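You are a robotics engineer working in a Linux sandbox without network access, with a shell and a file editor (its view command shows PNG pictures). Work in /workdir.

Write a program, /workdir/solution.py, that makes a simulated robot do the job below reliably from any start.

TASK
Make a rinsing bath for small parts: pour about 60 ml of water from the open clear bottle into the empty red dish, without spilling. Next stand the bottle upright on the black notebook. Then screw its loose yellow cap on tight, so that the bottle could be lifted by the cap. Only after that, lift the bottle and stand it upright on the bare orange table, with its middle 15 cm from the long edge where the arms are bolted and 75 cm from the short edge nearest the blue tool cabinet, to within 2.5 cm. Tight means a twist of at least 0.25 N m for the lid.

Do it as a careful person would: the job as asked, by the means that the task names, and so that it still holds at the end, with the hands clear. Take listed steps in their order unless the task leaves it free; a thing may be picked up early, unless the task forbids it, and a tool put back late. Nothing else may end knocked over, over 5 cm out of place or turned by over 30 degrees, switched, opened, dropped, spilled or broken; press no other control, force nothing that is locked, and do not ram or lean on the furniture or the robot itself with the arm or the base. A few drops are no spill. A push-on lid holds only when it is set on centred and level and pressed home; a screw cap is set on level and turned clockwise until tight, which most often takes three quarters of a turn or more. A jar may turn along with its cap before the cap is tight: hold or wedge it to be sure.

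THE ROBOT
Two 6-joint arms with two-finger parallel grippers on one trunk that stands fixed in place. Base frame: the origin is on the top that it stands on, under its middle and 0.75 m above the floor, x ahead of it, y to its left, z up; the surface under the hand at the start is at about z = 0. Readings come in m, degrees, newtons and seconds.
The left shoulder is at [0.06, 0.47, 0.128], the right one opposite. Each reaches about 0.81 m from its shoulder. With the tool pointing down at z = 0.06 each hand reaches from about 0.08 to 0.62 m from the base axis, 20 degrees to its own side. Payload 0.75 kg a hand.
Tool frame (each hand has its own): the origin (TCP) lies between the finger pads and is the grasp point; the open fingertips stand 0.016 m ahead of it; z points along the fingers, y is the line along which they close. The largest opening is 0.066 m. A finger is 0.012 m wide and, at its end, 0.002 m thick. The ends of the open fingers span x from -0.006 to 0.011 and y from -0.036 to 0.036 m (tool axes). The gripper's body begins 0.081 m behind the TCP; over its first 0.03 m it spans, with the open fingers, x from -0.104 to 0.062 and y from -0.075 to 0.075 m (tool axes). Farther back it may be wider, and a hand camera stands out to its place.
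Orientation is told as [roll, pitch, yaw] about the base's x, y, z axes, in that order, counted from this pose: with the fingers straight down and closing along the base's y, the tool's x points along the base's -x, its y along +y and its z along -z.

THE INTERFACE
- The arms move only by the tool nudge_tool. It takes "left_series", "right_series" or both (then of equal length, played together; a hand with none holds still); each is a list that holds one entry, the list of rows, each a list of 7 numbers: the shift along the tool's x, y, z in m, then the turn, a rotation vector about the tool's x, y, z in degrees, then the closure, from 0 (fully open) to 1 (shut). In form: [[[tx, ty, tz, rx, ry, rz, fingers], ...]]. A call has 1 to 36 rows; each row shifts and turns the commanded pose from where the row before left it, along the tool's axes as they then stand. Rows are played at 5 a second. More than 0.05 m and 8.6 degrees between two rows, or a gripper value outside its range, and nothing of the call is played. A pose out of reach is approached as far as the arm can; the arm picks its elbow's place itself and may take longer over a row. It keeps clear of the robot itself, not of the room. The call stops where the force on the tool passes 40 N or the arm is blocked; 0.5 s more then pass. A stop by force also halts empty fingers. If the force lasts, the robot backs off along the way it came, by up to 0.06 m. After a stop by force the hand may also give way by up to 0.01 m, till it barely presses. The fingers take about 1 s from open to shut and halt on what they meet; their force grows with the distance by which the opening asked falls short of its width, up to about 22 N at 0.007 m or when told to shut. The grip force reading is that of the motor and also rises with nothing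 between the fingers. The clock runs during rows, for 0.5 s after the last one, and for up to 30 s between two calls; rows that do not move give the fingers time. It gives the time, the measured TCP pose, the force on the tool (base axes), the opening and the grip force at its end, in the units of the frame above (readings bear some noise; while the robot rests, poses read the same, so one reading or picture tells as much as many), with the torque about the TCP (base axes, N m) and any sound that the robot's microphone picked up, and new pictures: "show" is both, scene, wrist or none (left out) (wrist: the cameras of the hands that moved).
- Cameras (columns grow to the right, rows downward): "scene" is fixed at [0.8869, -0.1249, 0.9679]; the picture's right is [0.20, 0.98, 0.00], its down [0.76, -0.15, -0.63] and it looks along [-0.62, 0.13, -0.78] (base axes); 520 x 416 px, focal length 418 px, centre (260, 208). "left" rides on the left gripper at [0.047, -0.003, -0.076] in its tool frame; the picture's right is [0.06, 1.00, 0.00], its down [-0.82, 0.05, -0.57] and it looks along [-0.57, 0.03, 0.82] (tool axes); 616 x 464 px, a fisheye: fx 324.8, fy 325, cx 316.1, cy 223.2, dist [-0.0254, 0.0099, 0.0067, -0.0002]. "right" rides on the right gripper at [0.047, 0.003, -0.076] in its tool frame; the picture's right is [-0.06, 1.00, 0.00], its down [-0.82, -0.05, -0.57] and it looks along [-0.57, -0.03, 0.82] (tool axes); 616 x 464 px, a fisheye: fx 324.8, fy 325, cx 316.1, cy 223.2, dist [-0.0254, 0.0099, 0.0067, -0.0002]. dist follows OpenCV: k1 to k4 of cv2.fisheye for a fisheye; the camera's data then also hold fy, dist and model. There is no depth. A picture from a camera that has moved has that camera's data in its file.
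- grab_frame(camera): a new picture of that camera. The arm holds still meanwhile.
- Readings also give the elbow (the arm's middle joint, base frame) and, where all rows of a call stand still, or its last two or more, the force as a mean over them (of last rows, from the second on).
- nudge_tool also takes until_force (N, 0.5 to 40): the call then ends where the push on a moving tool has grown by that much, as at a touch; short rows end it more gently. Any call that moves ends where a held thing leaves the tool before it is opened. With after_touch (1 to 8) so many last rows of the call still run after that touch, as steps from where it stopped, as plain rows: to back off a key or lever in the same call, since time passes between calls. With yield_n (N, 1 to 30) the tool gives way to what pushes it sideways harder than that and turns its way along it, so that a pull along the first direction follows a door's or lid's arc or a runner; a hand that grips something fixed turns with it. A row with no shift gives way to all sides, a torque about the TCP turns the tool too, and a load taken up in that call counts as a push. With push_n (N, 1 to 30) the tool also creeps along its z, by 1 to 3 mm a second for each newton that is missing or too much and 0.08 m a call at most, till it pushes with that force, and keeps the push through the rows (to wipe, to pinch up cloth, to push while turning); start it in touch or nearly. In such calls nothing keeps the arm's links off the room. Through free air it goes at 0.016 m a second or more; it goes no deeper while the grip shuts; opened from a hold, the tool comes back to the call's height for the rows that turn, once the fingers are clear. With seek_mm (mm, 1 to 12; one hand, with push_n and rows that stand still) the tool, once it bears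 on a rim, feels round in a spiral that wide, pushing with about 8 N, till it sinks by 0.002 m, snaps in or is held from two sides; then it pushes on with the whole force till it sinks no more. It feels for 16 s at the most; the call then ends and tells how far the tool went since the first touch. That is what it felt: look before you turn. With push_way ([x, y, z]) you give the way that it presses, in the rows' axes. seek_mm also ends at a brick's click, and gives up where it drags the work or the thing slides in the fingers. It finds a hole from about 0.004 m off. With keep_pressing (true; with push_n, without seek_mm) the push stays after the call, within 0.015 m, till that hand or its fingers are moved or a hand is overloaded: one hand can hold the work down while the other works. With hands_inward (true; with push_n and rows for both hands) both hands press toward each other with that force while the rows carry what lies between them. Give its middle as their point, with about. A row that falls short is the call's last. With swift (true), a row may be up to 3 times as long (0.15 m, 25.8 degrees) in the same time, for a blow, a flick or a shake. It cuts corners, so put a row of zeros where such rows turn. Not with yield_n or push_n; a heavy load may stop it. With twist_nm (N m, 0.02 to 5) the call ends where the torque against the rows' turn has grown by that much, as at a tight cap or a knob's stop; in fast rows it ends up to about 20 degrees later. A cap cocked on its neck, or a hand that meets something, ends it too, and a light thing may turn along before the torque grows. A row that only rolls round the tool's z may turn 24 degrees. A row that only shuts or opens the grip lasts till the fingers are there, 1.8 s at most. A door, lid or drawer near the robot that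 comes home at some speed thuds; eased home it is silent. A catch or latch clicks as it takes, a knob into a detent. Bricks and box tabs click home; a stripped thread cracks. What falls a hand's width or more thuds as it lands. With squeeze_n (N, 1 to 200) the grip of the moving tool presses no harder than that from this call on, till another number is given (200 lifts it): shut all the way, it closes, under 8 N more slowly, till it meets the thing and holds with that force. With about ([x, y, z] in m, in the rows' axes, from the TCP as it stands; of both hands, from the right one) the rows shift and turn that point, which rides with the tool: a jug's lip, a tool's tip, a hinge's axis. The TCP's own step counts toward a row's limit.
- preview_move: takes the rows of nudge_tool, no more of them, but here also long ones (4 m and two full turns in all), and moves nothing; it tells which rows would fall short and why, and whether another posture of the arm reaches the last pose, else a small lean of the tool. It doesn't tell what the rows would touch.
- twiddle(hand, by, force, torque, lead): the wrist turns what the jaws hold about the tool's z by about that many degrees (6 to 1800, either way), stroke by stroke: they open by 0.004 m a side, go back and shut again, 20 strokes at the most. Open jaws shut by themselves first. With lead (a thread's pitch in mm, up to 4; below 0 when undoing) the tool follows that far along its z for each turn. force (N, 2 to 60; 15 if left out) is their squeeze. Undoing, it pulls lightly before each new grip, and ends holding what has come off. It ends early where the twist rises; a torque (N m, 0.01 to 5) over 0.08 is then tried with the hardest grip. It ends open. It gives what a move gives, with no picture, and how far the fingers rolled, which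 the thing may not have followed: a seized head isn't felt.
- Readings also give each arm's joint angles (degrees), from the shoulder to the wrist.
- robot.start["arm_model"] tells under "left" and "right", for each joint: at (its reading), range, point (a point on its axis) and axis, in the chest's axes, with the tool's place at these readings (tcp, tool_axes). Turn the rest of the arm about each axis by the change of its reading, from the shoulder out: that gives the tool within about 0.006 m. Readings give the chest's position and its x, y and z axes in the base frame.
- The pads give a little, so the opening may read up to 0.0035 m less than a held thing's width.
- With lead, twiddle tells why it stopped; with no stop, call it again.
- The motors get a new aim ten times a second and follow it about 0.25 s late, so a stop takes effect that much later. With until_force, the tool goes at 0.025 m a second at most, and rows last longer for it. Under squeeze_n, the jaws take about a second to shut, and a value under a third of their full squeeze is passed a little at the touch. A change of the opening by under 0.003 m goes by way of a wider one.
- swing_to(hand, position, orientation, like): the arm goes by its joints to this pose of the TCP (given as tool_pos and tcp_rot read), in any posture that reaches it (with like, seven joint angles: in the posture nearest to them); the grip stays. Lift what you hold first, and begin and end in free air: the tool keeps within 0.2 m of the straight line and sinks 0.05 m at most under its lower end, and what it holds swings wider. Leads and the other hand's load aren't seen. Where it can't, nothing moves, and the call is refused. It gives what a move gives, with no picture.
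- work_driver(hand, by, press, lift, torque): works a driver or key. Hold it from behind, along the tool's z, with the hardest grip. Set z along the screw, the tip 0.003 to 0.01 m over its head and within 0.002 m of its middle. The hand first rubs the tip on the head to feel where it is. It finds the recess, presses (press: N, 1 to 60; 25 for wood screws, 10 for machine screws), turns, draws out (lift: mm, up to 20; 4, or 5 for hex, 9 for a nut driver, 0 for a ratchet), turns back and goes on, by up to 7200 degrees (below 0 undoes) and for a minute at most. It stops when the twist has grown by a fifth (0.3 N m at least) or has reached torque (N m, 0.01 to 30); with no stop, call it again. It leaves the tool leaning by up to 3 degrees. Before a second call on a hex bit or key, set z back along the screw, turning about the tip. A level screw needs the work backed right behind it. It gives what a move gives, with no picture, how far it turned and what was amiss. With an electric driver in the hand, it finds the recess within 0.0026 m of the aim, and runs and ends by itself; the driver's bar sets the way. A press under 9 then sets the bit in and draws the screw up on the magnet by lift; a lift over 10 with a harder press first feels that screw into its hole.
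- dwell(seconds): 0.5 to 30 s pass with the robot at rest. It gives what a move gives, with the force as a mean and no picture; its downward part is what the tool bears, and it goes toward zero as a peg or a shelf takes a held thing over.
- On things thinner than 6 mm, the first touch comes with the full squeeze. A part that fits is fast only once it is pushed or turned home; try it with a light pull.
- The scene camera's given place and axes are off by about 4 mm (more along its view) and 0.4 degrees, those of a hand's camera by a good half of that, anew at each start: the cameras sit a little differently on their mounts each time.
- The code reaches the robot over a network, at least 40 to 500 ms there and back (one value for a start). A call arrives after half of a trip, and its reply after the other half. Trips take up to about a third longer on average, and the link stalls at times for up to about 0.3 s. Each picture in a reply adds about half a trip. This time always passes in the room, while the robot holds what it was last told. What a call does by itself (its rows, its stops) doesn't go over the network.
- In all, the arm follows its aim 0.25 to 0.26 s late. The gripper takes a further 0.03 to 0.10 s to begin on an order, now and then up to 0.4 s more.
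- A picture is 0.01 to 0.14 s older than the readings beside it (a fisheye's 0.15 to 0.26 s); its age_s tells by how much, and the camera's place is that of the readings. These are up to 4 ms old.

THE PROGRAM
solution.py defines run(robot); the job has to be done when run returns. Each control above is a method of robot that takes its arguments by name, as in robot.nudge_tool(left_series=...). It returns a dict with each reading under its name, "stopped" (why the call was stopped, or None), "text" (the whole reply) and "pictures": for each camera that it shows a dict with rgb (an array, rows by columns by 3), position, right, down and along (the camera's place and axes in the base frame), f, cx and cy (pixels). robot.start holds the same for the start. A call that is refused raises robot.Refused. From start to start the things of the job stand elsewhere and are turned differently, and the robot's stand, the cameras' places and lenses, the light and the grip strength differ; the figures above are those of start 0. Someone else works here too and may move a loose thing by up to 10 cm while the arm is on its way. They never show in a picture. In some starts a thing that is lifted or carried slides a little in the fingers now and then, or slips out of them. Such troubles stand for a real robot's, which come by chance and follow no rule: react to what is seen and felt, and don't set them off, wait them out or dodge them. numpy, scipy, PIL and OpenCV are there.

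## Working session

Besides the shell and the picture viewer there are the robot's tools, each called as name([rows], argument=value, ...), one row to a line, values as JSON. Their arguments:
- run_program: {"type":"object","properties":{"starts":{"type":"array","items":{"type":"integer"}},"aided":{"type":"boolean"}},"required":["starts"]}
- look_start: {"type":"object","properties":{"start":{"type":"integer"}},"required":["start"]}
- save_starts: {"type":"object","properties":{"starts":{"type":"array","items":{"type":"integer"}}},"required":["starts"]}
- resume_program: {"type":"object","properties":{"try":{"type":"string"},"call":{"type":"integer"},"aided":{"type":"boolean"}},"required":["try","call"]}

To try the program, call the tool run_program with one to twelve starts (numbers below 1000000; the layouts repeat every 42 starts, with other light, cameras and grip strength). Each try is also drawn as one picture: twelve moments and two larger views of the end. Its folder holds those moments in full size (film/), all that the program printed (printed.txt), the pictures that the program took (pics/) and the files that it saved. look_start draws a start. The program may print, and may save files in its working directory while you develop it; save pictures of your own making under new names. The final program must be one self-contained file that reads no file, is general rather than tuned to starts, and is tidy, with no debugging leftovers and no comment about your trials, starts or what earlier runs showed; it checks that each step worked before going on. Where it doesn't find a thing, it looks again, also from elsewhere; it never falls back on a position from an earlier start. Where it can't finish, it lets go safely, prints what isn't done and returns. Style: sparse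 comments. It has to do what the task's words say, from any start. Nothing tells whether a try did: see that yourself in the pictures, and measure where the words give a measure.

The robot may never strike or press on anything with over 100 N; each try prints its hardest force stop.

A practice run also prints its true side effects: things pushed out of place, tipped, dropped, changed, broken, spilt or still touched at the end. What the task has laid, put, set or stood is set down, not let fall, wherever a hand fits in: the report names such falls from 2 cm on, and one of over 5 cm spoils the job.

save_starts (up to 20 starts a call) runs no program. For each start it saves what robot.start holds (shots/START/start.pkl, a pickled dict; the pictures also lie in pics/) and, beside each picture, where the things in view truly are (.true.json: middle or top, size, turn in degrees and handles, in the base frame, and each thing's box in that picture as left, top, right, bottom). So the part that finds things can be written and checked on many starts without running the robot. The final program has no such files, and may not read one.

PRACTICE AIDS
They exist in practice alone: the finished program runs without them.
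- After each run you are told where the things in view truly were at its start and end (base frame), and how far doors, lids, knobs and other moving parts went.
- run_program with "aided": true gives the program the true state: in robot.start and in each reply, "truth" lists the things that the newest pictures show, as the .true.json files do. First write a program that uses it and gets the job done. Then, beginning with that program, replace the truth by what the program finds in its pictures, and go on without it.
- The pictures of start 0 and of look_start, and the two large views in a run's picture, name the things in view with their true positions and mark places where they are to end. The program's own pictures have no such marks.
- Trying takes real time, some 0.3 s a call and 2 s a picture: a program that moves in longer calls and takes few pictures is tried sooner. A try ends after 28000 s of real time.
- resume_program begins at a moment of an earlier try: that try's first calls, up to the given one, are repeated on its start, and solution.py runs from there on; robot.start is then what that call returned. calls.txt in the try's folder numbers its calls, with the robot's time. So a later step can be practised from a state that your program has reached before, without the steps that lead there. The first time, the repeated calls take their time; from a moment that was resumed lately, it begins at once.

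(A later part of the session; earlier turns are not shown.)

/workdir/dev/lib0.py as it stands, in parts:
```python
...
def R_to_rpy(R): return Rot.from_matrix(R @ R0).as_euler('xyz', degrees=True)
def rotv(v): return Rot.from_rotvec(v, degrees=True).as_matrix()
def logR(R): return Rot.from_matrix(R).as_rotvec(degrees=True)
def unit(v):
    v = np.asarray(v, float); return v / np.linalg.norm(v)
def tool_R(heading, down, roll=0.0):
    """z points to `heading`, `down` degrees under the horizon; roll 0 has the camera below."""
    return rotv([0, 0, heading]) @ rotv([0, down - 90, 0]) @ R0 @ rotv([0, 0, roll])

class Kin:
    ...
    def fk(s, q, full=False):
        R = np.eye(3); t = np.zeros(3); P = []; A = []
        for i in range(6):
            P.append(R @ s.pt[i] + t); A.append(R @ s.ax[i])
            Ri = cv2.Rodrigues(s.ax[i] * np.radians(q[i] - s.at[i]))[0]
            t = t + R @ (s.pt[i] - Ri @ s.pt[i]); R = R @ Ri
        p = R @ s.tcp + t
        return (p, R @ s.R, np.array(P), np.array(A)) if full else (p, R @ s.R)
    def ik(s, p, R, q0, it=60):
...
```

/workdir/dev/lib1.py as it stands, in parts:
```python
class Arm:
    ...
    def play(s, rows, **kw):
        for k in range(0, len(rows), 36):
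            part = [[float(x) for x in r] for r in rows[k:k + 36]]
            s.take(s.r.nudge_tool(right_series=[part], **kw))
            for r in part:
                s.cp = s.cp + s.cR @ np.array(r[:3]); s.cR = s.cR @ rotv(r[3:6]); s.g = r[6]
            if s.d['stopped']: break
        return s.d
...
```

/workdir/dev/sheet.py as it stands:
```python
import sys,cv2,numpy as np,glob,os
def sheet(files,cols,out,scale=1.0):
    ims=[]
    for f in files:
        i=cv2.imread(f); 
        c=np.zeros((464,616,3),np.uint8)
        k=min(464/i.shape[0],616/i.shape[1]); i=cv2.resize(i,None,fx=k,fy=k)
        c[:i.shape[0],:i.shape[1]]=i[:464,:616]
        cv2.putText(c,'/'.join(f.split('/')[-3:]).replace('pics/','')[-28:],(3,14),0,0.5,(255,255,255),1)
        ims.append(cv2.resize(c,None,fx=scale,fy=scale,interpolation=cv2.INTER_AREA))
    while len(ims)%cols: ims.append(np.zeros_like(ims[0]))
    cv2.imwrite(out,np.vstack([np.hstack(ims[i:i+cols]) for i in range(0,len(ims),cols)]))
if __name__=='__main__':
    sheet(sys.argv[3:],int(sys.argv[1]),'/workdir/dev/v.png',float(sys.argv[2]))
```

View /workdir/dev/v.png

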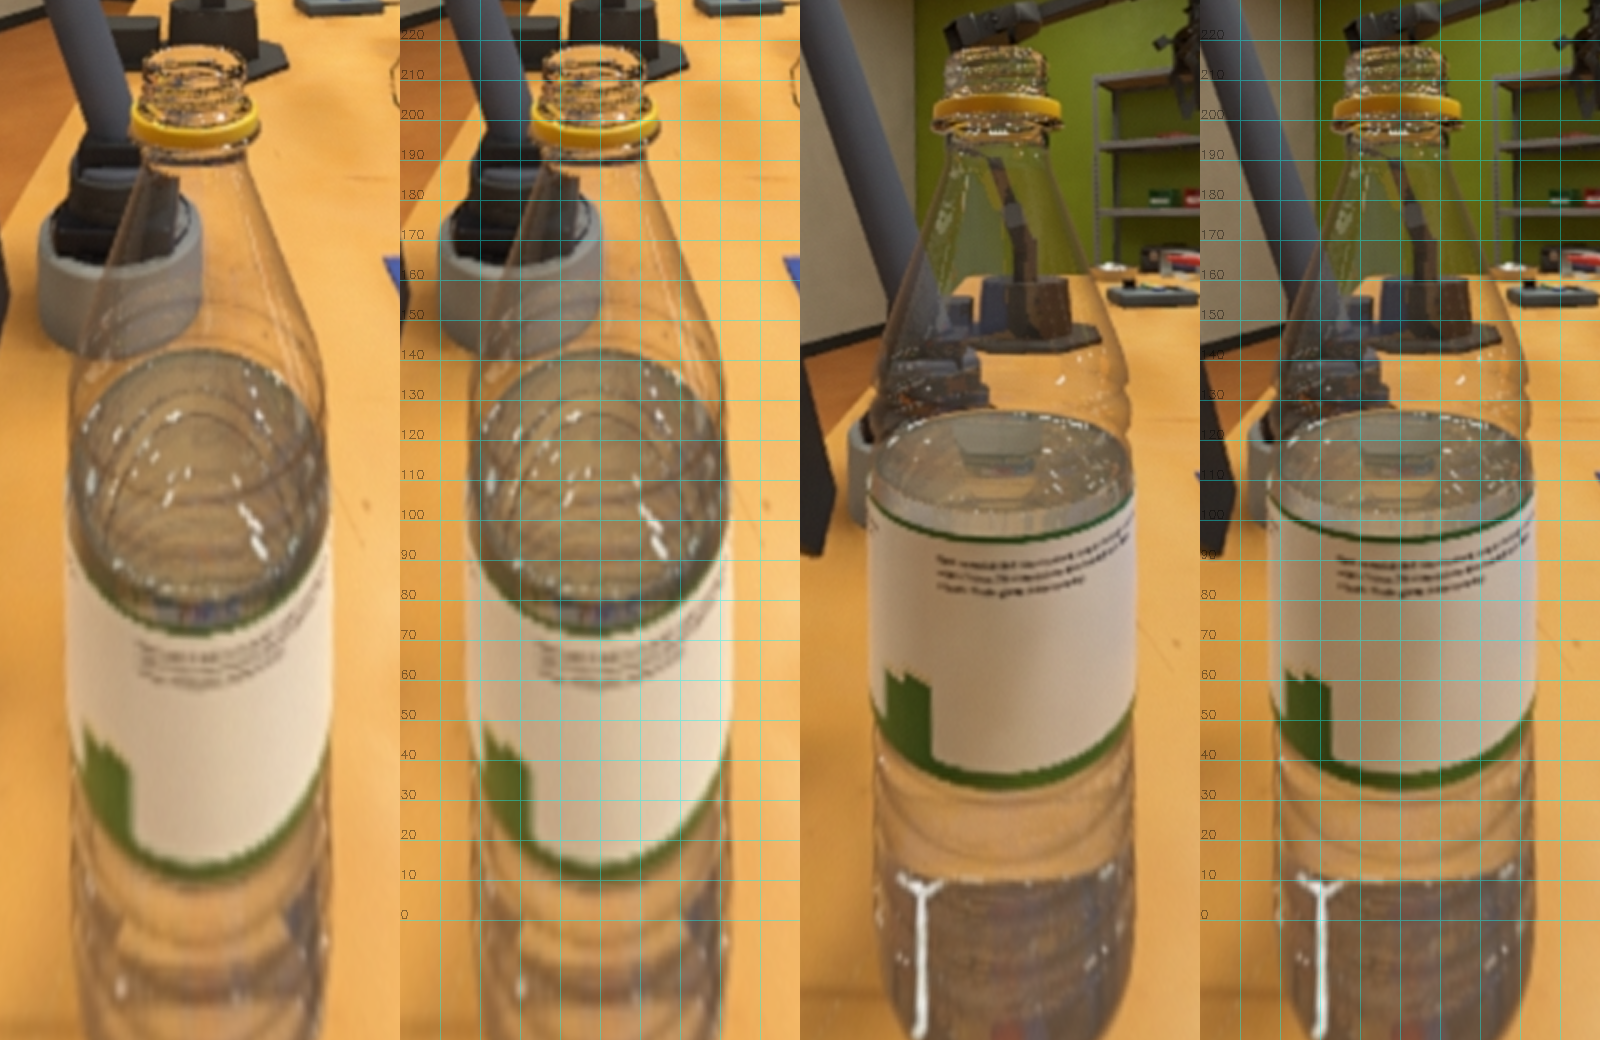

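```bash
cd /workdir; cat > dev/lib2.py <<'E'

AXIS = np.array([0.06, -0.47, 0.0])
UP = np.array([0.0, 0.0, 1.0])
def pol(r, h, z): return AXIS + [r * np.cos(np.radians(h)), r * np.sin(np.radians(h)), z]
def heading(p): return np.degrees(np.arctan2(p[1] - AXIS[1], p[0] - AXIS[0]))
LOGF = open('notes.txt', 'w')
def note(*a): print(*a, file=LOGF, flush=True)

class TArm(Arm):
    """poses in the calibrated frame"""
    def __init__(s, robot, dq, shift):
        s.dq = np.array(dq, float); s.shift = np.array(shift, float)
        super().__init__(robot)
        s.aim = (s.tp.copy(), s.tR.copy()); s.aq = s.q + s.dq
    def take(s, d):
        super().take(d)
        p0, Ra = s.kin.fk(s.q); p1, Rb = s.kin.fk(s.q + s.dq)
        s.tR = Rb @ Ra.T @ s.R; s.tp = p1 + (s.p - p0) + s.shift
    def truth(s, name):
        return next((t for t in s.d.get('truth', []) if t['name'] == name), None)
    def say(s, tag=''):
        d = s.d
        note(tag, 't', d['t'], 'p', s.tp, 'aim-p', np.round((s.aim[0] - s.tp) * 1000, 1), np.round(logR(s.aim[1] @ s.tR.T), 1), 'q', s.q, 'F', s.F, 'T', d['right_ft_torque'], 'w', s.w, d['right_grip_force'], d['stopped'],
             [l for l in d['text'].split('\n') if not l.startswith(('left_', 'right_', 'chest', 't:', 'right joints'))])
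    def rows(s, poses, g=None, v=0.03, w=6.0):
        rows = []; p0, Ra = s.aim; q = s.aq
        rp, rR = s.kin.fk(q - s.dq); cR = s.cR
        for p1, Rb in poses:
            p1 = np.array(p1, float); rv = logR(Ra.T @ Rb)
            n = max(1, int(np.ceil(max(np.linalg.norm(p1 - p0) / v, np.linalg.norm(rv) / w))))
            for i in range(1, n + 1):
                q, e = s.kin.ik(p0 + (p1 - p0) * i / n - s.shift, Ra @ rotv(rv * i / n), q)
                if e > 0.003: note('IK miss', e, q)
                np_, nR = s.kin.fk(q - s.dq)
                turn = logR(rR.T @ nR)
                rows.append([*(cR.T @ (np_ - rp)), *turn, s.g if g is None else g]); cR = cR @ rotv(turn); rp, rR = np_, nR
            p0, Ra = p1, Rb
        s.aim = (p0, Ra); s.aq = q
        return rows
    def go(s, p, R=None, g=None, v=0.03, w=6.0, **kw):
        return s.play(s.rows([(p, s.aim[1] if R is None else R)], g, v, w), **kw)
    def path(s, poses, g=None, v=0.03, w=6.0, **kw): return s.play(s.rows(poses, g, v, w), **kw)
    def settle(s, n=2, tol=0.001, gain=1.0):
        for _ in range(n):
            e = s.aim[0] - s.tp; r = logR(s.tR.T @ s.aim[1])
            if np.linalg.norm(e) < tol and np.linalg.norm(r) < 0.5: break
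            s.play([[*(s.cR.T @ e * gain), *(r * gain), s.g]]); s.say('  settle')
    def grip(s, g, **kw): return s.play([[0, 0, 0, 0, 0, 0, g]], **kw)
    def grab(s, cam='right', tag=''):
        d = super().grab(cam, tag); s.log[-1]['tp'] = s.tp; s.log[-1]['tR'] = s.tR
        pickle.dump(s.log, open('log.pkl', 'wb'))
        for t in d.get('truth', []):
            if t['name'] in ('water bottle', 'red parts dish', 'lid'): note('      ', tag, {k: v for k, v in t.items() if k not in ('size',)})
        return d
E
cat > dev/exp3.py <<'E'

def pour_pose(lip, down, roll, grip_z):
    h = heading(lip)
    for _ in range(20):
        R = tool_R(h, down, roll); b = R @ tool_R(0, down).T @ UP
        low = unit(-UP + b * b[2]) if b[2] < 0.999 else np.zeros(3)
        p = lip - b * (0.213 - grip_z) - low * 0.011
        h = heading(p)
    return p, R, np.degrees(np.arccos(b[2]))
def run(robot):
    a = TArm(robot, [0, 0.25, -0.79, -0.24, 2.7, -0.96], [0.0059, -0.0012, -0.0018])
    b = np.array([0.052, -0.217, 0.0]); h = heading(b); r = np.linalg.norm(b - AXIS); D = 30; gz = 0.11
    a.path([(pol(0.24, 45, 0.33), tool_R(45, 75)), (pol(r - 0.04, h, 0.31), tool_R(h, 55)), (pol(r - 0.03, h, 0.23), tool_R(h, D))]); a.say('over')
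    a.go(pol(r, h, 0.18)); a.say('at'); a.settle(3); a.grab(tag='pre')
    a.go(pol(r, h, 0.145), v=0.008); a.say('at'); a.settle(2); a.grab(tag='pre2')
    a.go(pol(r, h, gz), v=0.006); a.say('down'); a.grab(tag='down')
    a.grip(1); a.say('shut'); a.grab(tag='shut')
    a.go(pol(r, h, gz + 0.07), v=0.01); a.say('lift'); a.settle(); a.grab(tag='lift')
    dish = np.array([0.252, -0.325, 0.0])
    p, R, t = pour_pose(dish + [0, 0, 0.13], D, 75, gz); note(p, t, R_to_rpy(R))
    hh = heading(p); rr = np.linalg.norm((p - AXIS)[:2])
    a.path([(pol(r + (rr - r) * u, h + (hh - h) * u, gz + 0.08), tool_R(h + (hh - h) * u, D)) for u in np.linspace(0.2, 1, 5)], v=0.015, w=3); a.say('by dish'); a.grab(tag='upright')
    ps = []
    for roll in range(10, 76, 5):
        p1, R1, t = pour_pose(dish + [0, 0, 0.13], D, roll, gz); u = roll / 75
        ps.append((pol(rr, hh, gz + 0.08) * (1 - u * u) + p * u * u, tool_R(hh, D, roll)))
    a.path(ps, v=0.01, w=2.5); a.say('tilted'); a.settle(); a.grab(tag='t63'); a.grab('scene')
    for roll in np.arange(78, 93, 2.0):
        p, R, t = pour_pose(dish + [0, 0, 0.13 - (roll - 75) * 0.001], D, roll, gz)
        a.go(p, R, w=1); a.say(f'roll {roll} tilt {t:.1f}'); a.grab(tag=f'r{roll}')
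        a.take(robot.dwell(seconds=2)); a.say('dwell'); a.grab(tag=f'r{roll}b')
    a.grab('scene')
    a.path(ps[::-1] + [(pol(rr, hh, gz + 0.08), tool_R(hh, D))], v=0.01, w=3); a.say('up'); a.grab(tag='upright'); a.grab('scene')
    nb = np.array([0.454, -0.299, 0.019]); h = heading(nb)
    a.go(nb + [0, 0, gz + 0.04], tool_R(h, D), v=0.015); a.settle(); a.grab(tag='over nb')
    a.go(nb + [0, 0, gz - 0.004], v=0.003); a.say('set'); a.grab(tag='set')
    a.grip(0); a.say('open'); a.grab(tag='open')
    a.go(nb + [0, 0, 0.19], v=0.008); a.say('off'); a.go(nb + pol(-0.05, h, 0.28) - AXIS, tool_R(h, 70)); a.grab(tag='off')
E
cat dev/lib0.py dev/lib1.py dev/lib2.py dev/exp3.py > solution.py; python3 -c "
exec(open('/workdir/solution.py').read().replace(\"open('notes.txt', 'w')\",'None'))
for ro in (75,90): print(pour_pose(np.array([0.252,-0.325,0.13]),30,ro,0.11))"
```

```text
(array([ 0.1919, -0.2487,  0.0941]), array([[-0.896 ,  0.0249,  0.4433],
       [ 0.3832,  0.5474,  0.744 ],
       [-0.2241,  0.8365, -0.5   ]]), np.float64(63.6333151823827))
(array([ 0.1964, -0.2389,  0.1149]), array([[-0.8612,  0.2541,  0.4401],
       [ 0.5082,  0.4306,  0.7458],
       [-0.    ,  0.866 , -0.5   ]]), np.float64(75.52248781407005))
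```

run_program(starts=[0], aided=true)

```text
start 0: the program crashed; ended at 33 s after 21 calls; force stops 0; side effects: water is still touched; picture: runs/008_start0/film.png
truly, at the start (base frame, m): water bottle middle [0.052, -0.217, 0.107], turned 144.0 degrees; red parts dish middle [0.252, -0.325, 0.023], turned -112.0 degrees; notebook middle [0.454, -0.299, 0.013], turned 166.0 degrees; table front strip top [0.04, 0.15, 0.0], turned -90.0 degrees; front port wheel middle [0.455, 0.376, 0.144], turned to -0.0 degrees (shut 0.0, open 360.0); mouse cord middle [0.387, 0.45, 0.006]; mouse scroll wheel middle [0.365, 0.244, 0.025], turned to 0.0 degrees (shut 0.0, open 360.0); rear port wheel middle [0.404, -0.09, 0.178], turned to -0.0 degrees (shut 0.0, open 360.0); lid middle [0.08, -0.3, 0.007], turned -90.0 degrees; pendant reverse key middle [0.306, 0.741, 0.033], slid to -0.0 (shut 0.0, open 0.002); pliers middle [0.29, -0.678, 0.008], turned -10.0 degrees; computer mouse middle [0.357, 0.213, 0.019], turned -106.0 degrees; small cutting mat middle [0.49, -0.276, 0.005], turned -89.0 degrees; pendant power knob middle [0.258, 0.764, 0.037], turned to 0.0 degrees (shut 0.0, open 90.0); pendant spin key middle [0.302, 0.77, 0.033], slid to -0.0 (shut 0.0, open 0.002); deck screw middle [0.609, 0.173, 0.347], turned -90.0 degrees
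truly, at the end (base frame, m): water bottle middle [0.193, -0.241, 0.21], turned 109.0 degrees; red parts dish middle [0.252, -0.325, 0.023], turned -112.0 degrees; notebook middle [0.454, -0.299, 0.013], turned 166.0 degrees; table front strip top [0.04, 0.15, 0.0], turned -90.0 degrees; lid middle [0.08, -0.3, 0.007], turned -90.0 degrees; front port wheel middle [0.455, 0.376, 0.144], turned to -0.0 degrees (shut 0.0, open 360.0); rear port wheel middle [0.404, -0.09, 0.178], turned to -0.0 degrees (shut 0.0, open 360.0); mouse cord middle [0.387, 0.45, 0.006]; small cutting mat middle [0.49, -0.276, 0.005], turned -89.0 degrees; mouse scroll wheel middle [0.365, 0.244, 0.025], turned to 0.0 degrees (shut 0.0, open 360.0); pendant reverse key middle [0.306, 0.741, 0.033], slid to -0.0 (shut 0.0, open 0.002); computer mouse middle [0.357, 0.213, 0.019], turned -106.0 degrees; pendant power knob middle [0.258, 0.764, 0.037], turned to 0.0 degrees (shut 0.0, open 90.0); pendant spin key middle [0.302, 0.77, 0.033], slid to -0.0 (shut 0.0, open 0.002); deck screw middle [0.609, 0.173, 0.347], turned -90.0 degrees; radio pendant middle [0.327, 0.774, 0.015], turned -82.0 degrees
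truly, parts that move: front port wheel turns from 0 (shut) to 360 (open) degrees: -0 at the start, -0 to -0 on the way, -0 at the end; mouse scroll wheel turns from 0 (shut) to 360 (open) degrees: 0 at the start, 0 to 0 on the way, 0 at the end; rear port wheel turns from 0 (shut) to 360 (open) degrees: -0 at the start, -0 to -0 on the way, -0 at the end; pendant reverse key slides from 0 (shut) to 2 (open) mm: -0 at the start, -0 to -0 on the way, -0 at the end; pendant power knob turns from 0 (shut) to 90 (open) degrees: 0 at the start, 0 to 0 on the way, 0 at the end; pendant spin key slides from 0 (shut) to 2 (open) mm: -0 at the start, -0 to -0 on the way, -0 at the end; pendant forward key slides from 0 (shut) to 2 (open) mm: -0 at the start, -0 to -0 on the way, -0 at the end
Traceback (most recent call last):
  File "solution.py", line 161, in run
    a.path(ps, v=0.01, w=2.5); a.say('tilted'); a.settle(); a.grab(tag='t63'); a.grab('scene')
    ~~~~~~^^^^^^^^^^^^^^^^^^^
  File "solution.py", line 122, in path
    def path(s, poses, g=None, v=0.03, w=6.0, **kw): return s.play(s.rows(poses, g, v, w), **kw)
                                                            ~~~~~~^^^^^^^^^^^^^^^^^^^^^^^^^^^^^^
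  File "solution.py", line 68, in play
    s.take(s.r.nudge_tool(right_series=[part], **kw))
           ~~~~~~~~~~~~~~^^^^^^^^^^^^^^^^^^^^^^^^^^^
Refused: row 30 steps farther than a row can; nothing moved
```

```bash
cd /workdir; cat > dev/notes.sh <<'E'
#!/bin/bash
grep -v "red parts dish\|'lid'" $1/notes.txt | sed "s/'name': //; s/'foot_top_z'.*\]//; s/  */ /g" | cut -c1-${2:-230}
E
chmod +x dev/notes.sh; dev/notes.sh runs/008_start0; python3 dev/sheet.py 3 1 $(ls runs/008_start0/pics/*right.png | tail -6)
```

```text
over t 5.4 p [ 0.0552 -0.2468 0.2273] aim-p [-2.3 -0.2 2.7] [1.1 0.7 0.3] q [ 97.9 -64.8 151.2 -9.7 33.1 11.7] F [0. 5.8 7.2] T [-0.44, 0.0, -0.06] w 0.0659 0.0 None []
at t 6.7 p [ 0.0546 -0.2192 0.1833] aim-p [-2.6 2.2 -3.3] [-0.3 0.7 0.3] q [ 95.7 -56. 158.4 -12.2 15.8 14.2] F [-0.5 -4.1 6.3] T [-0.27, 0.01, -0.06] w 0.0659 0.0 None []
 settle t 7.9 p [ 0.051 -0.2167 0.1787] aim-p [ 1. -0.3 1.3] [ 0.1 0.1 -0.5] q [ 95.7 -54.7 158.8 -10. 14.1 12.4] F [-0.9 -6.1 7.5] T [-0.42, -0.14, -0.08] w 0.0659 0.1 None []
 settle t 9.1 p [ 0.0525 -0.2163 0.178 ] aim-p [-0.5 -0.7 2. ] [ 0.1 -0.1 0.4] q [ 96.2 -54.5 158.9 -13.7 14.2 16.8] F [ 1.1 -1.1 2.2] T [0.08, 0.09, -0.01] w 0.0659 0.0 None []
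 settle t 10.4 p [ 0.0515 -0.217 0.177 ] aim-p [ 0.5 -0. 3. ] [ 0.4 0. -0.1] q [ 96.3 -54.5 158.9 -12.9 14.4 15.7] F [ 0.1 0.9 -2. ] T [0.36, 0.01, 0.06] w 0.0659 0.1 None []
 pre {'water bottle', 'centre': [0.052, -0.217, 0.107], 'yaw': 144.0, 'tilt': 0, }
at t 13.0 p [ 0.0522 -0.2158 0.1495] aim-p [-0.2 -1.2 -4.5] [-0.7 0.3 -0.4] q [ 95.2 -51.3 164.1 -21.5 5. 23.7] F [-0.5 -5.9 9.5] T [-0.32, -0.12, -0.16] w 0.0659 0.0 None []
 settle t 14.4 p [ 0.0519 -0.2175 0.1427] aim-p [0.1 0.5 2.3] [ 0.3 -0.4 -0.1] q [ 95.5 -50.7 164.7 -22.6 4.9 25.7] F [ 0.2 -4.9 7.4] T [-0.21, -0.03, -0.09] w 0.0659 0.1 None []
 settle t 15.5 p [ 0.0515 -0.2177 0.142 ] aim-p [0.5 0.7 3. ] [ 0.5 -0.3 -0.1] q [ 95.7 -50.5 164.7 -24.1 5. 27.3] F [ 0.1 -4.5 -0.3] T [0.35, 0.12, 0.14] w 0.0659 0.0 None []
 pre2 {'water bottle', 'centre': [0.049, -0.218, 0.107], 'yaw': 144.0, 'tilt': 1, }
down t 18.4 p [ 0.0512 -0.2252 0.0983] aim-p [ 0.8 8.2 11.7] [ 5.3 -0.3 -1.2] q [ 93.5 -43.6 169. -21.7 -2.2 23.6] F [-2.9 -4.9 10.4] T [-0.43, -0.19, -0.08] w 0.0659 0.0 None []
 down {'water bottle', 'centre': [0.046, -0.217, 0.107], 'yaw': 143.0, 'tilt': 0, }
shut t 21.0 p [ 0.0516 -0.2255 0.0971] aim-p [ 0.4 8.5 12.9] [ 5.4 -0.1 -1.3] q [ 93.4 -43.4 169.1 -21.5 -2.3 23.2] F [-2.4 -3.8 9.4] T [-0.45, -0.13, -0.18] w 0.0602 21.4 None []
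 shut {'water bottle', 'centre': [0.047, -0.217, 0.107], 'yaw': 142.0, 'tilt': 0, }
lift t 24.4 p [ 0.0517 -0.2186 0.1636] aim-p [ 0.3 1.6 16.4] [2.6 0.6 0.6] q [ 97.7 -53. 159.8 -19.1 14.8 22.5] F [ 0.5 6.8 -12.6] T [0.31, 0.04, 0.14] w 0.0598 21.2 None []
 settle t 25.6 p [ 0.0506 -0.217 0.1796] aim-p [1.4 0. 0.4] [ 0.1 -0.2 -0.4] q [ 96. -54.9 158.6 -10.6 14.6 13.4] F [ -1.2 7.3 -12.7] T [0.36, 0.02, 0.09] w 0.0598 21.4 None []
 settle t 26.7 p [ 0.0529 -0.2169 0.1805] aim-p [-0.9 -0.1 -0.5] [ 0.1 -0.3 0.4] q [ 95.6 -55. 158.5 -11.1 14.8 14.2] F [ 0. 6.6 -9.2] T [-0.24, 0.04, -0.06] w 0.0598 21.9 None []
 lift {'water bottle', 'centre': [0.049, -0.209, 0.193], 'yaw': 142.0, 'tilt': 6, }
[ 0.1919 -0.2487 0.0941] 63.6333151823827 [ 59.1325 -12.9525 -23.1569]
by dish t 31.6 p [ 0.1907 -0.2491 0.1971] aim-p [ 1.2 0.4 -7.1] [-1.1 -1.2 0.3] q [ 62.7 -56.1 155.8 -7.1 18.1 11. ] F [ -3.2 -5.3 -10.1] T [0.08, -0.09, 0.02] w 0.0598 21.4 None []
 upright {'water bottle', 'centre': [0.193, -0.241, 0.209], 'yaw': 109.0, 'tilt': 7, }
IK miss 0.0074243150289595265 [ 63.2725 -45.6891 167.1567 -111.0512 3.7406 175. ]
IK miss 0.04206233340657104 [ 63.9433 -45.2437 167.5305 -115.6144 4.6229 175. ]
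IK miss 0.10406950821481491 [ 64.9866 -44.1508 168.2026 -124.3211 6.3084 175. ]
IK miss 0.1664992737711986 [ 65.7837 -42.6535 168.9243 -133.1939 8.2292 175. ]
IK miss 0.20855366350681792 [ 66.1441 -41.3731 169.4555 -139.2562 9.7392 175. ]
IK miss 0.2477510761688906 [ 66.333 -39.9487 169.9886 -144.856 11.3725 175. ]
IK miss 0.2835681216466832 [ 66.3728 -38.3985 170.517 -149.8884 13.1403 175. ]
```

View /workdir/dev/v.png

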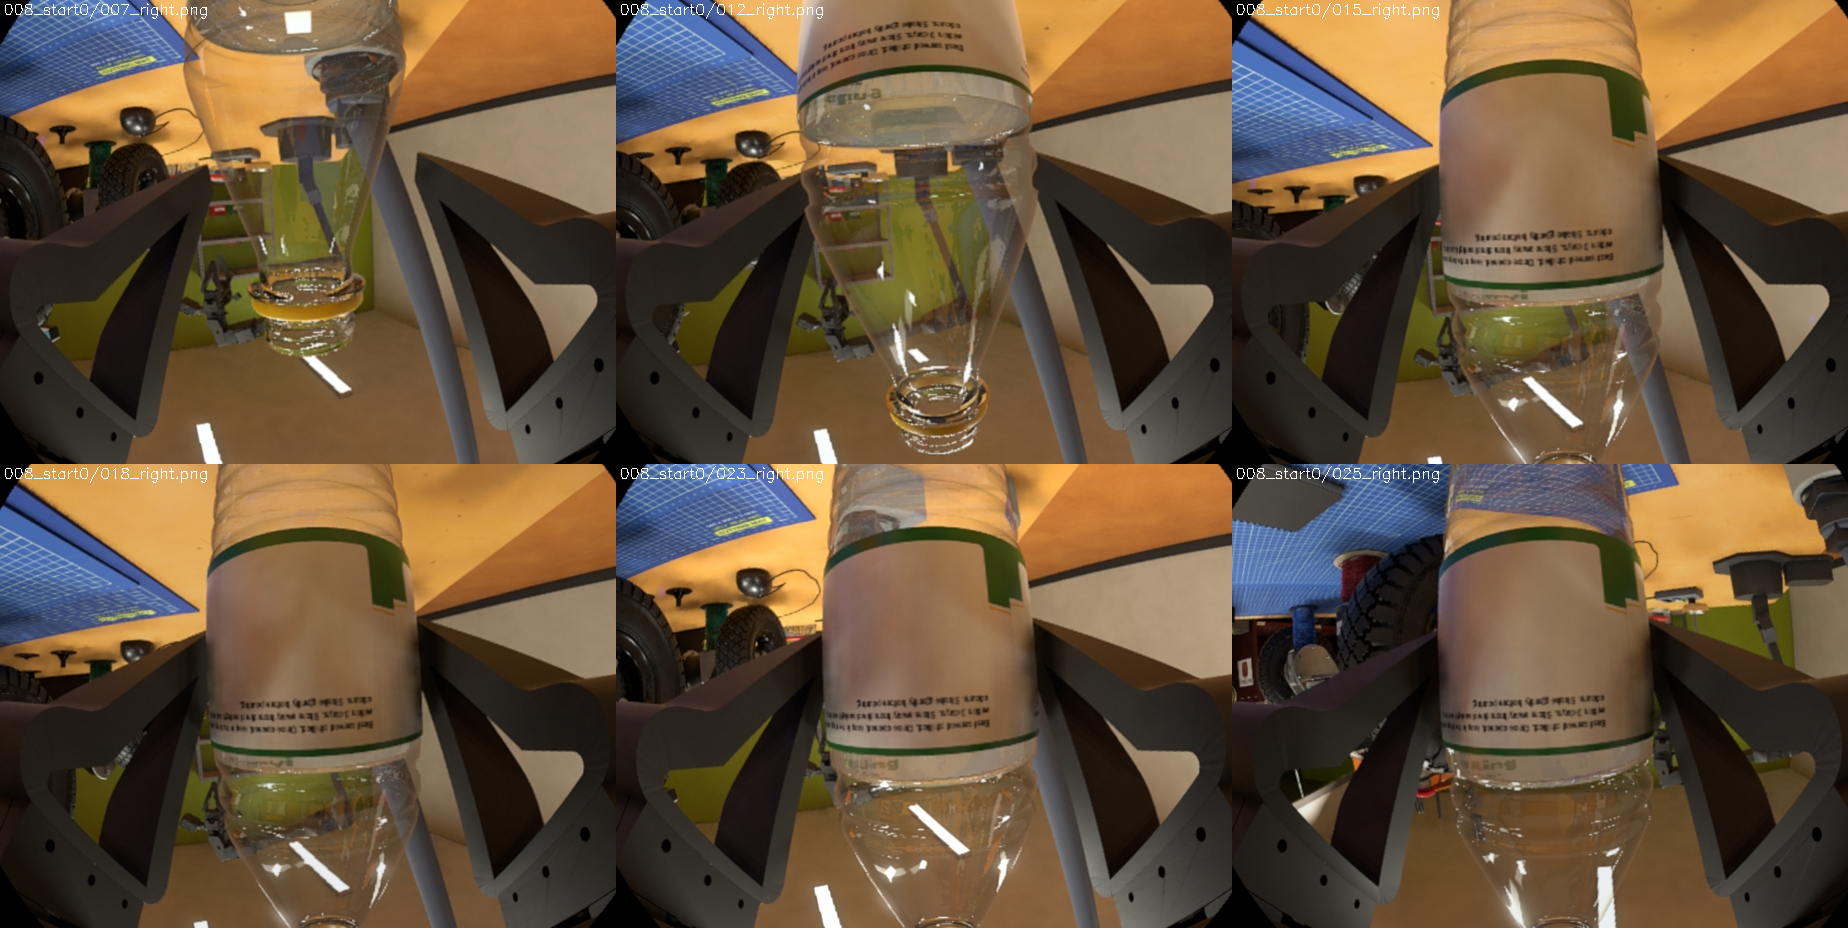

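```bash
cd /workdir/dev; cat > feas.py <<'E'
from lib0 import *
np.set_printoptions(precision=0,suppress=True,linewidth=200)
st=pickle.load(open('/workdir/shots/0/start.pkl','rb')); k=Kin(st)
def sol(p,R):
    W=p-0.2*R[:,2]; h=np.degrees(np.arctan2(W[1]+0.47,W[0]-0.06))
    q,e=k.ik(np.array(p),R,[h,-20,130,-70,70,0],200); return f"{q} e{e:.3f} rW {np.hypot(W[0]-0.06,W[1]+0.47):.2f}"
for b in [(0.04,-0.223),(0.128,-0.075),(0.003,-0.165),(0.105,-0.22)]:
    for psi in (105,120,135,150): print(b,psi,sol(np.array([*b,0.11]),tool_R(psi,15)))
for psi in (70,90,110):
    for roll in (0,-75,75): print('pour',psi,roll,sol(np.array([0.33,-0.34,0.12]),tool_R(psi,15,roll)),(tool_R(psi,15,roll)@tool_R(0,15).T@[0,0,1])*100)
for b in [(0.308,-0.24),(0.48,-0.4),(0.48,-0.27),(0.34,-0.37)]:
    for psi in (60,90): print(b,psi,sol(np.array([*b,0.13]),tool_R(psi,15)))
E
python3 feas.py
```

```text
(0.04, -0.223) 105 [  64.  -26.  177.  129.   54. -157.] e0.000 rW 0.07
(0.04, -0.223) 120 [  46.  -14.  169.   98.   70. -154.] e0.000 rW 0.11
(0.04, -0.223) 135 [  44.   -5.  160.   82.   77. -154.] e0.000 rW 0.16
(0.04, -0.223) 150 [  46.    2.  150.   70.   83. -153.] e0.000 rW 0.21
(0.128, -0.075) 105 [  61.    6.  144.  124.   55. -155.] e0.000 rW 0.24
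(0.128, -0.075) 120 [  54.   11.  136.  102.   64. -146.] e0.000 rW 0.28
(0.128, -0.075) 135 [  52.   17.  125.   86.   74. -140.] e0.000 rW 0.33
(0.128, -0.075) 150 [  52.   23.  113.   74.   85. -137.] e0.000 rW 0.38
(0.003, -0.165) 105 [ 93. -13. 168. -14. -51.   6.] e0.000 rW 0.12
(0.003, -0.165) 120 [  74.   -8.  163.  126.   59. -159.] e0.000 rW 0.14
(0.003, -0.165) 135 [  65.   -2.  155.  101.   68. -153.] e0.000 rW 0.19
(0.003, -0.165) 150 [  62.    5.  145.   84.   76. -149.] e0.000 rW 0.24
(0.105, -0.22) 105 [  34.  -14.  169.  101.   68. -155.] e0.000 rW 0.11
(0.105, -0.22) 120 [  30.   -5.  159.   84.   76. -154.] e0.000 rW 0.16
(0.105, -0.22) 135 [  32.    2.  149.   72.   83. -152.] e0.000 rW 0.21
(0.105, -0.22) 150 [  36.    8.  140.   62.   89. -151.] e0.000 rW 0.26
pour 70 0 [ -14.   -1.  150.   87.   74. -148.] e0.000 rW 0.21 [ -0.   0. 100.]
pour 70 -75 [ -14.   -1.  150.   87.   74. -175.] e0.250 rW 0.21 [-94.  14.  31.]
pour 70 75 [-14.  -1. 150.  87.  74. -73.] e0.000 rW 0.21 [ 81. -49.  31.]
pour 90 0 [ -13.    8.  136.   71.   85. -145.] e0.000 rW 0.28 [ -0.  -0. 100.]
pour 90 -75 [ -13.    8.  136.   71.   85. -175.] e0.238 rW 0.28 [-93. -19.  31.]
pour 90 75 [-13.   8. 136.  71.  85. -70.] e0.000 rW 0.28 [ 93. -19.  31.]
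pour 110 0 [  -9.   17.  122.   58.   96. -145.] e0.000 rW 0.34 [  0.   0. 100.]
pour 110 -75 [ -9.  17. 122.  58.  96. 140.] e0.000 rW 0.34 [-81. -49.  31.]
pour 110 75 [ -9.  17. 122.  58.  96. -70.] e0.000 rW 0.34 [94. 14. 31.]
(0.308, -0.24) 60 [  23.  -11.  158.  131.   51. -155.] e0.000 rW 0.16
(0.308, -0.24) 90 [   8.    3.  141.   88.   73. -143.] e0.000 rW 0.25
(0.48, -0.4) 60 [ -17.   15.  123.   89.   70. -136.] e0.000 rW 0.34
(0.48, -0.4) 90 [ -16.   29.   98.   68.   94. -130.] e0.000 rW 0.44
(0.48, -0.27) 60 [   6.   13.  125.  108.   55. -139.] e0.000 rW 0.33
(0.48, -0.27) 90 [   1.   26.  103.   79.   80. -128.] e0.000 rW 0.42
(0.34, -0.37) 60 [ -20.   -5.  152.   90.   72. -145.] e0.000 rW 0.20
(0.34, -0.37) 90 [ -18.    9.  132.   66.   89. -143.] e0.000 rW 0.30
```

```bash
cd /workdir; ls; ls dev runs; cat dev/lib0.py dev/lib1.py dev/lib2.py
```

```text
dev
pics
runs
shots
solution.py
start0
dev:
cam.py
exp1.py
exp2.py
exp3.py
feas.py
gt.pkl
gt.py
gt2.py
gt3.py
gt4.pkl
gt4.py
gt5.py
lib0.py
lib1.py
lib2.py
notes.sh
prof.py
sheet.py
sheet0.png
sheet1.png
sheet2.png
sheet3.png
tab.py
v.png

runs:
002_start1
005_start0
006_start0
006_start42
006_start84
007_start16
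007_start2
007_start38
008_start0
import numpy as np, cv2, pickle
from scipy.spatial.transform import Rotation as Rot

R0 = np.diag([-1.0, 1.0, -1.0])
def rpy_to_R(rpy): return Rot.from_euler('xyz', rpy, degrees=True).as_matrix() @ R0
def R_to_rpy(R): return Rot.from_matrix(R @ R0).as_euler('xyz', degrees=True)
def rotv(v): return Rot.from_rotvec(v, degrees=True).as_matrix()
def logR(R): return Rot.from_matrix(R).as_rotvec(degrees=True)
def unit(v):
    v = np.asarray(v, float); return v / np.linalg.norm(v)
def tool_R(heading, down, roll=0.0):
    """z points to `heading`, `down` degrees under the horizon; roll 0 has the camera below."""
    return rotv([0, 0, heading]) @ rotv([0, down - 90, 0]) @ R0 @ rotv([0, 0, roll])

class Kin:
    def __init__(s, start, side='right'):
        m = start['arm_model'][side]
        s.idx = [0, 1, 3, 4, 5, 6]
        c = np.array(start['chest position'])
        s.at = np.array(m['at'])[s.idx]
        s.rng = np.array(m['range'])[s.idx]
        s.pt = np.array(m['point'])[s.idx] + c
        s.ax = np.array([unit(m['axis'][i]) for i in s.idx])
        s.tcp = np.array(m['tcp']) + c
        s.R = Rot.from_matrix(np.array(m['tool_axes']).T).as_matrix()
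    def fk(s, q, full=False):
        R = np.eye(3); t = np.zeros(3); P = []; A = []
        for i in range(6):
            P.append(R @ s.pt[i] + t); A.append(R @ s.ax[i])
            Ri = cv2.Rodrigues(s.ax[i] * np.radians(q[i] - s.at[i]))[0]
            t = t + R @ (s.pt[i] - Ri @ s.pt[i]); R = R @ Ri
        p = R @ s.tcp + t
        return (p, R @ s.R, np.array(P), np.array(A)) if full else (p, R @ s.R)
    def ik(s, p, R, q0, it=60):
        q = np.array(q0, float)
        for _ in range(it):
            pc, Rc, P, A = s.fk(q, True)
            e = np.r_[p - pc, 0.3 * cv2.Rodrigues(R @ Rc.T)[0].ravel()]
            if np.linalg.norm(e) < 2e-4: break
            J = np.vstack([np.cross(A, pc - P).T, 0.3 * A.T])
            d = np.degrees(J.T @ np.linalg.solve(J @ J.T + 1e-4 * np.eye(6), e))
            q = np.clip(q + d * min(1, 15 / np.abs(d).max()), s.rng[:, 0], s.rng[:, 1])
        return q, np.linalg.norm(e)

class Arm:
    def __init__(s, robot):
        s.r = robot; s.kin = Kin(robot.start); s.take(robot.start)
        s.cp, s.cR = s.p.copy(), s.R.copy(); s.g = 0.0 if s.w > 0.06 else 1.0; s.log = []
    def take(s, d):
        s.d = d; s.p = np.array(d['right_tool_pos']); s.R = rpy_to_R(d['right_tcp_rot'])
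        s.q = np.array(d['right_joint angles'])[s.kin.idx]; s.w = d['right_width']; s.F = np.array(d['right_ft_force'])
    def say(s, tag=''):
        d = s.d
        print(tag, 't', d['t'], 'p', s.p, 'cmd-p mm', np.round((s.cp - s.p) * 1000, 1), 'dR', np.round(logR(s.cR @ s.R.T), 1), 'q', s.q, 'F', s.F, 'T', d['right_ft_torque'], 'w', s.w, d['right_grip_force'], d['stopped'])
    def rows_to(s, p, R, g=None, v=0.03, w=6.0, p0=None, R1=None):
        p0 = s.cp if p0 is None else p0; R1 = s.cR if R1 is None else R1
        g = s.g if g is None else g
        rv = logR(R1.T @ R)
        n = max(1, int(np.ceil(max(np.linalg.norm(p - p0) / v, np.linalg.norm(rv) / w))))
        rows = []
        for i in range(n):
            Ri = R1 @ rotv(rv * i / n)
            rows.append([*(Ri.T @ (p - p0) / n), *(rv / n), g])
        return rows
    def play(s, rows, **kw):
        for k in range(0, len(rows), 36):
            part = [[float(x) for x in r] for r in rows[k:k + 36]]
            s.take(s.r.nudge_tool(right_series=[part], **kw))
            for r in part:
                s.cp = s.cp + s.cR @ np.array(r[:3]); s.cR = s.cR @ rotv(r[3:6]); s.g = r[6]
            if s.d['stopped']: break
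        return s.d
    def move(s, p, R=None, g=None, v=0.03, w=6.0, **kw):
        return s.play(s.rows_to(np.array(p, float), s.cR if R is None else R, g, v, w), **kw)
    def grab(s, cam='right', tag=''):
        d = s.r.grab_frame(camera=cam)
        s.log.append(dict(tag=tag, pic=d['pictures'][cam], truth=d.get('truth'), d={k: v for k, v in s.d.items() if k != 'pictures'}))
        pickle.dump(s.log, open('log.pkl', 'wb'))
        return d
np.set_printoptions(precision=4, suppress=True, linewidth=250)

AXIS = np.array([0.06, -0.47, 0.0])
UP = np.array([0.0, 0.0, 1.0])
def pol(r, h, z): return AXIS + [r * np.cos(np.radians(h)), r * np.sin(np.radians(h)), z]
def heading(p): return np.degrees(np.arctan2(p[1] - AXIS[1], p[0] - AXIS[0]))
LOGF = open('notes.txt', 'w')
def note(*a): print(*a, file=LOGF, flush=True)

class TArm(Arm):
    """poses in the calibrated frame"""
    def __init__(s, robot, dq, shift):
        s.dq = np.array(dq, float); s.shift = np.array(shift, float)
        super().__init__(robot)
        s.aim = (s.tp.copy(), s.tR.copy()); s.aq = s.q + s.dq
    def take(s, d):
        super().take(d)
        p0, Ra = s.kin.fk(s.q); p1, Rb = s.kin.fk(s.q + s.dq)
        s.tR = Rb @ Ra.T @ s.R; s.tp = p1 + (s.p - p0) + s.shift
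    def truth(s, name):
        return next((t for t in s.d.get('truth', []) if t['name'] == name), None)
    def say(s, tag=''):
        d = s.d
        note(tag, 't', d['t'], 'p', s.tp, 'aim-p', np.round((s.aim[0] - s.tp) * 1000, 1), np.round(logR(s.aim[1] @ s.tR.T), 1), 'q', s.q, 'F', s.F, 'T', d['right_ft_torque'], 'w', s.w, d['right_grip_force'], d['stopped'],
             [l for l in d['text'].split('\n') if not l.startswith(('left_', 'right_', 'chest', 't:', 'right joints'))])
    def rows(s, poses, g=None, v=0.03, w=6.0):
        rows = []; p0, Ra = s.aim; q = s.aq
        rp, rR = s.kin.fk(q - s.dq); cR = s.cR
        for p1, Rb in poses:
            p1 = np.array(p1, float); rv = logR(Ra.T @ Rb)
            n = max(1, int(np.ceil(max(np.linalg.norm(p1 - p0) / v, np.linalg.norm(rv) / w))))
            for i in range(1, n + 1):
                q, e = s.kin.ik(p0 + (p1 - p0) * i / n - s.shift, Ra @ rotv(rv * i / n), q)
                if e > 0.003: note('IK miss', e, q)
                np_, nR = s.kin.fk(q - s.dq)
                turn = logR(rR.T @ nR)
                rows.append([*(cR.T @ (np_ - rp)), *turn, s.g if g is None else g]); cR = cR @ rotv(turn); rp, rR = np_, nR
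            p0, Ra = p1, Rb
        s.aim = (p0, Ra); s.aq = q
        return rows
    def go(s, p, R=None, g=None, v=0.03, w=6.0, **kw):
        return s.play(s.rows([(p, s.aim[1] if R is None else R)], g, v, w), **kw)
    def path(s, poses, g=None, v=0.03, w=6.0, **kw): return s.play(s.rows(poses, g, v, w), **kw)
    def settle(s, n=2, tol=0.001, gain=1.0):
        for _ in range(n):
            e = s.aim[0] - s.tp; r = logR(s.tR.T @ s.aim[1])
            if np.linalg.norm(e) < tol and np.linalg.norm(r) < 0.5: break
            s.play([[*(s.cR.T @ e * gain), *(r * gain), s.g]]); s.say('  settle')
    def grip(s, g, **kw): return s.play([[0, 0, 0, 0, 0, 0, g]], **kw)
    def grab(s, cam='right', tag=''):
        d = super().grab(cam, tag); s.log[-1]['tp'] = s.tp; s.log[-1]['tR'] = s.tR
        pickle.dump(s.log, open('log.pkl', 'wb'))
        for t in d.get('truth', []):
            if t['name'] in ('water bottle', 'red parts dish', 'lid'): note('      ', tag, {k: v for k, v in t.items() if k not in ('size',)})
        return d
```

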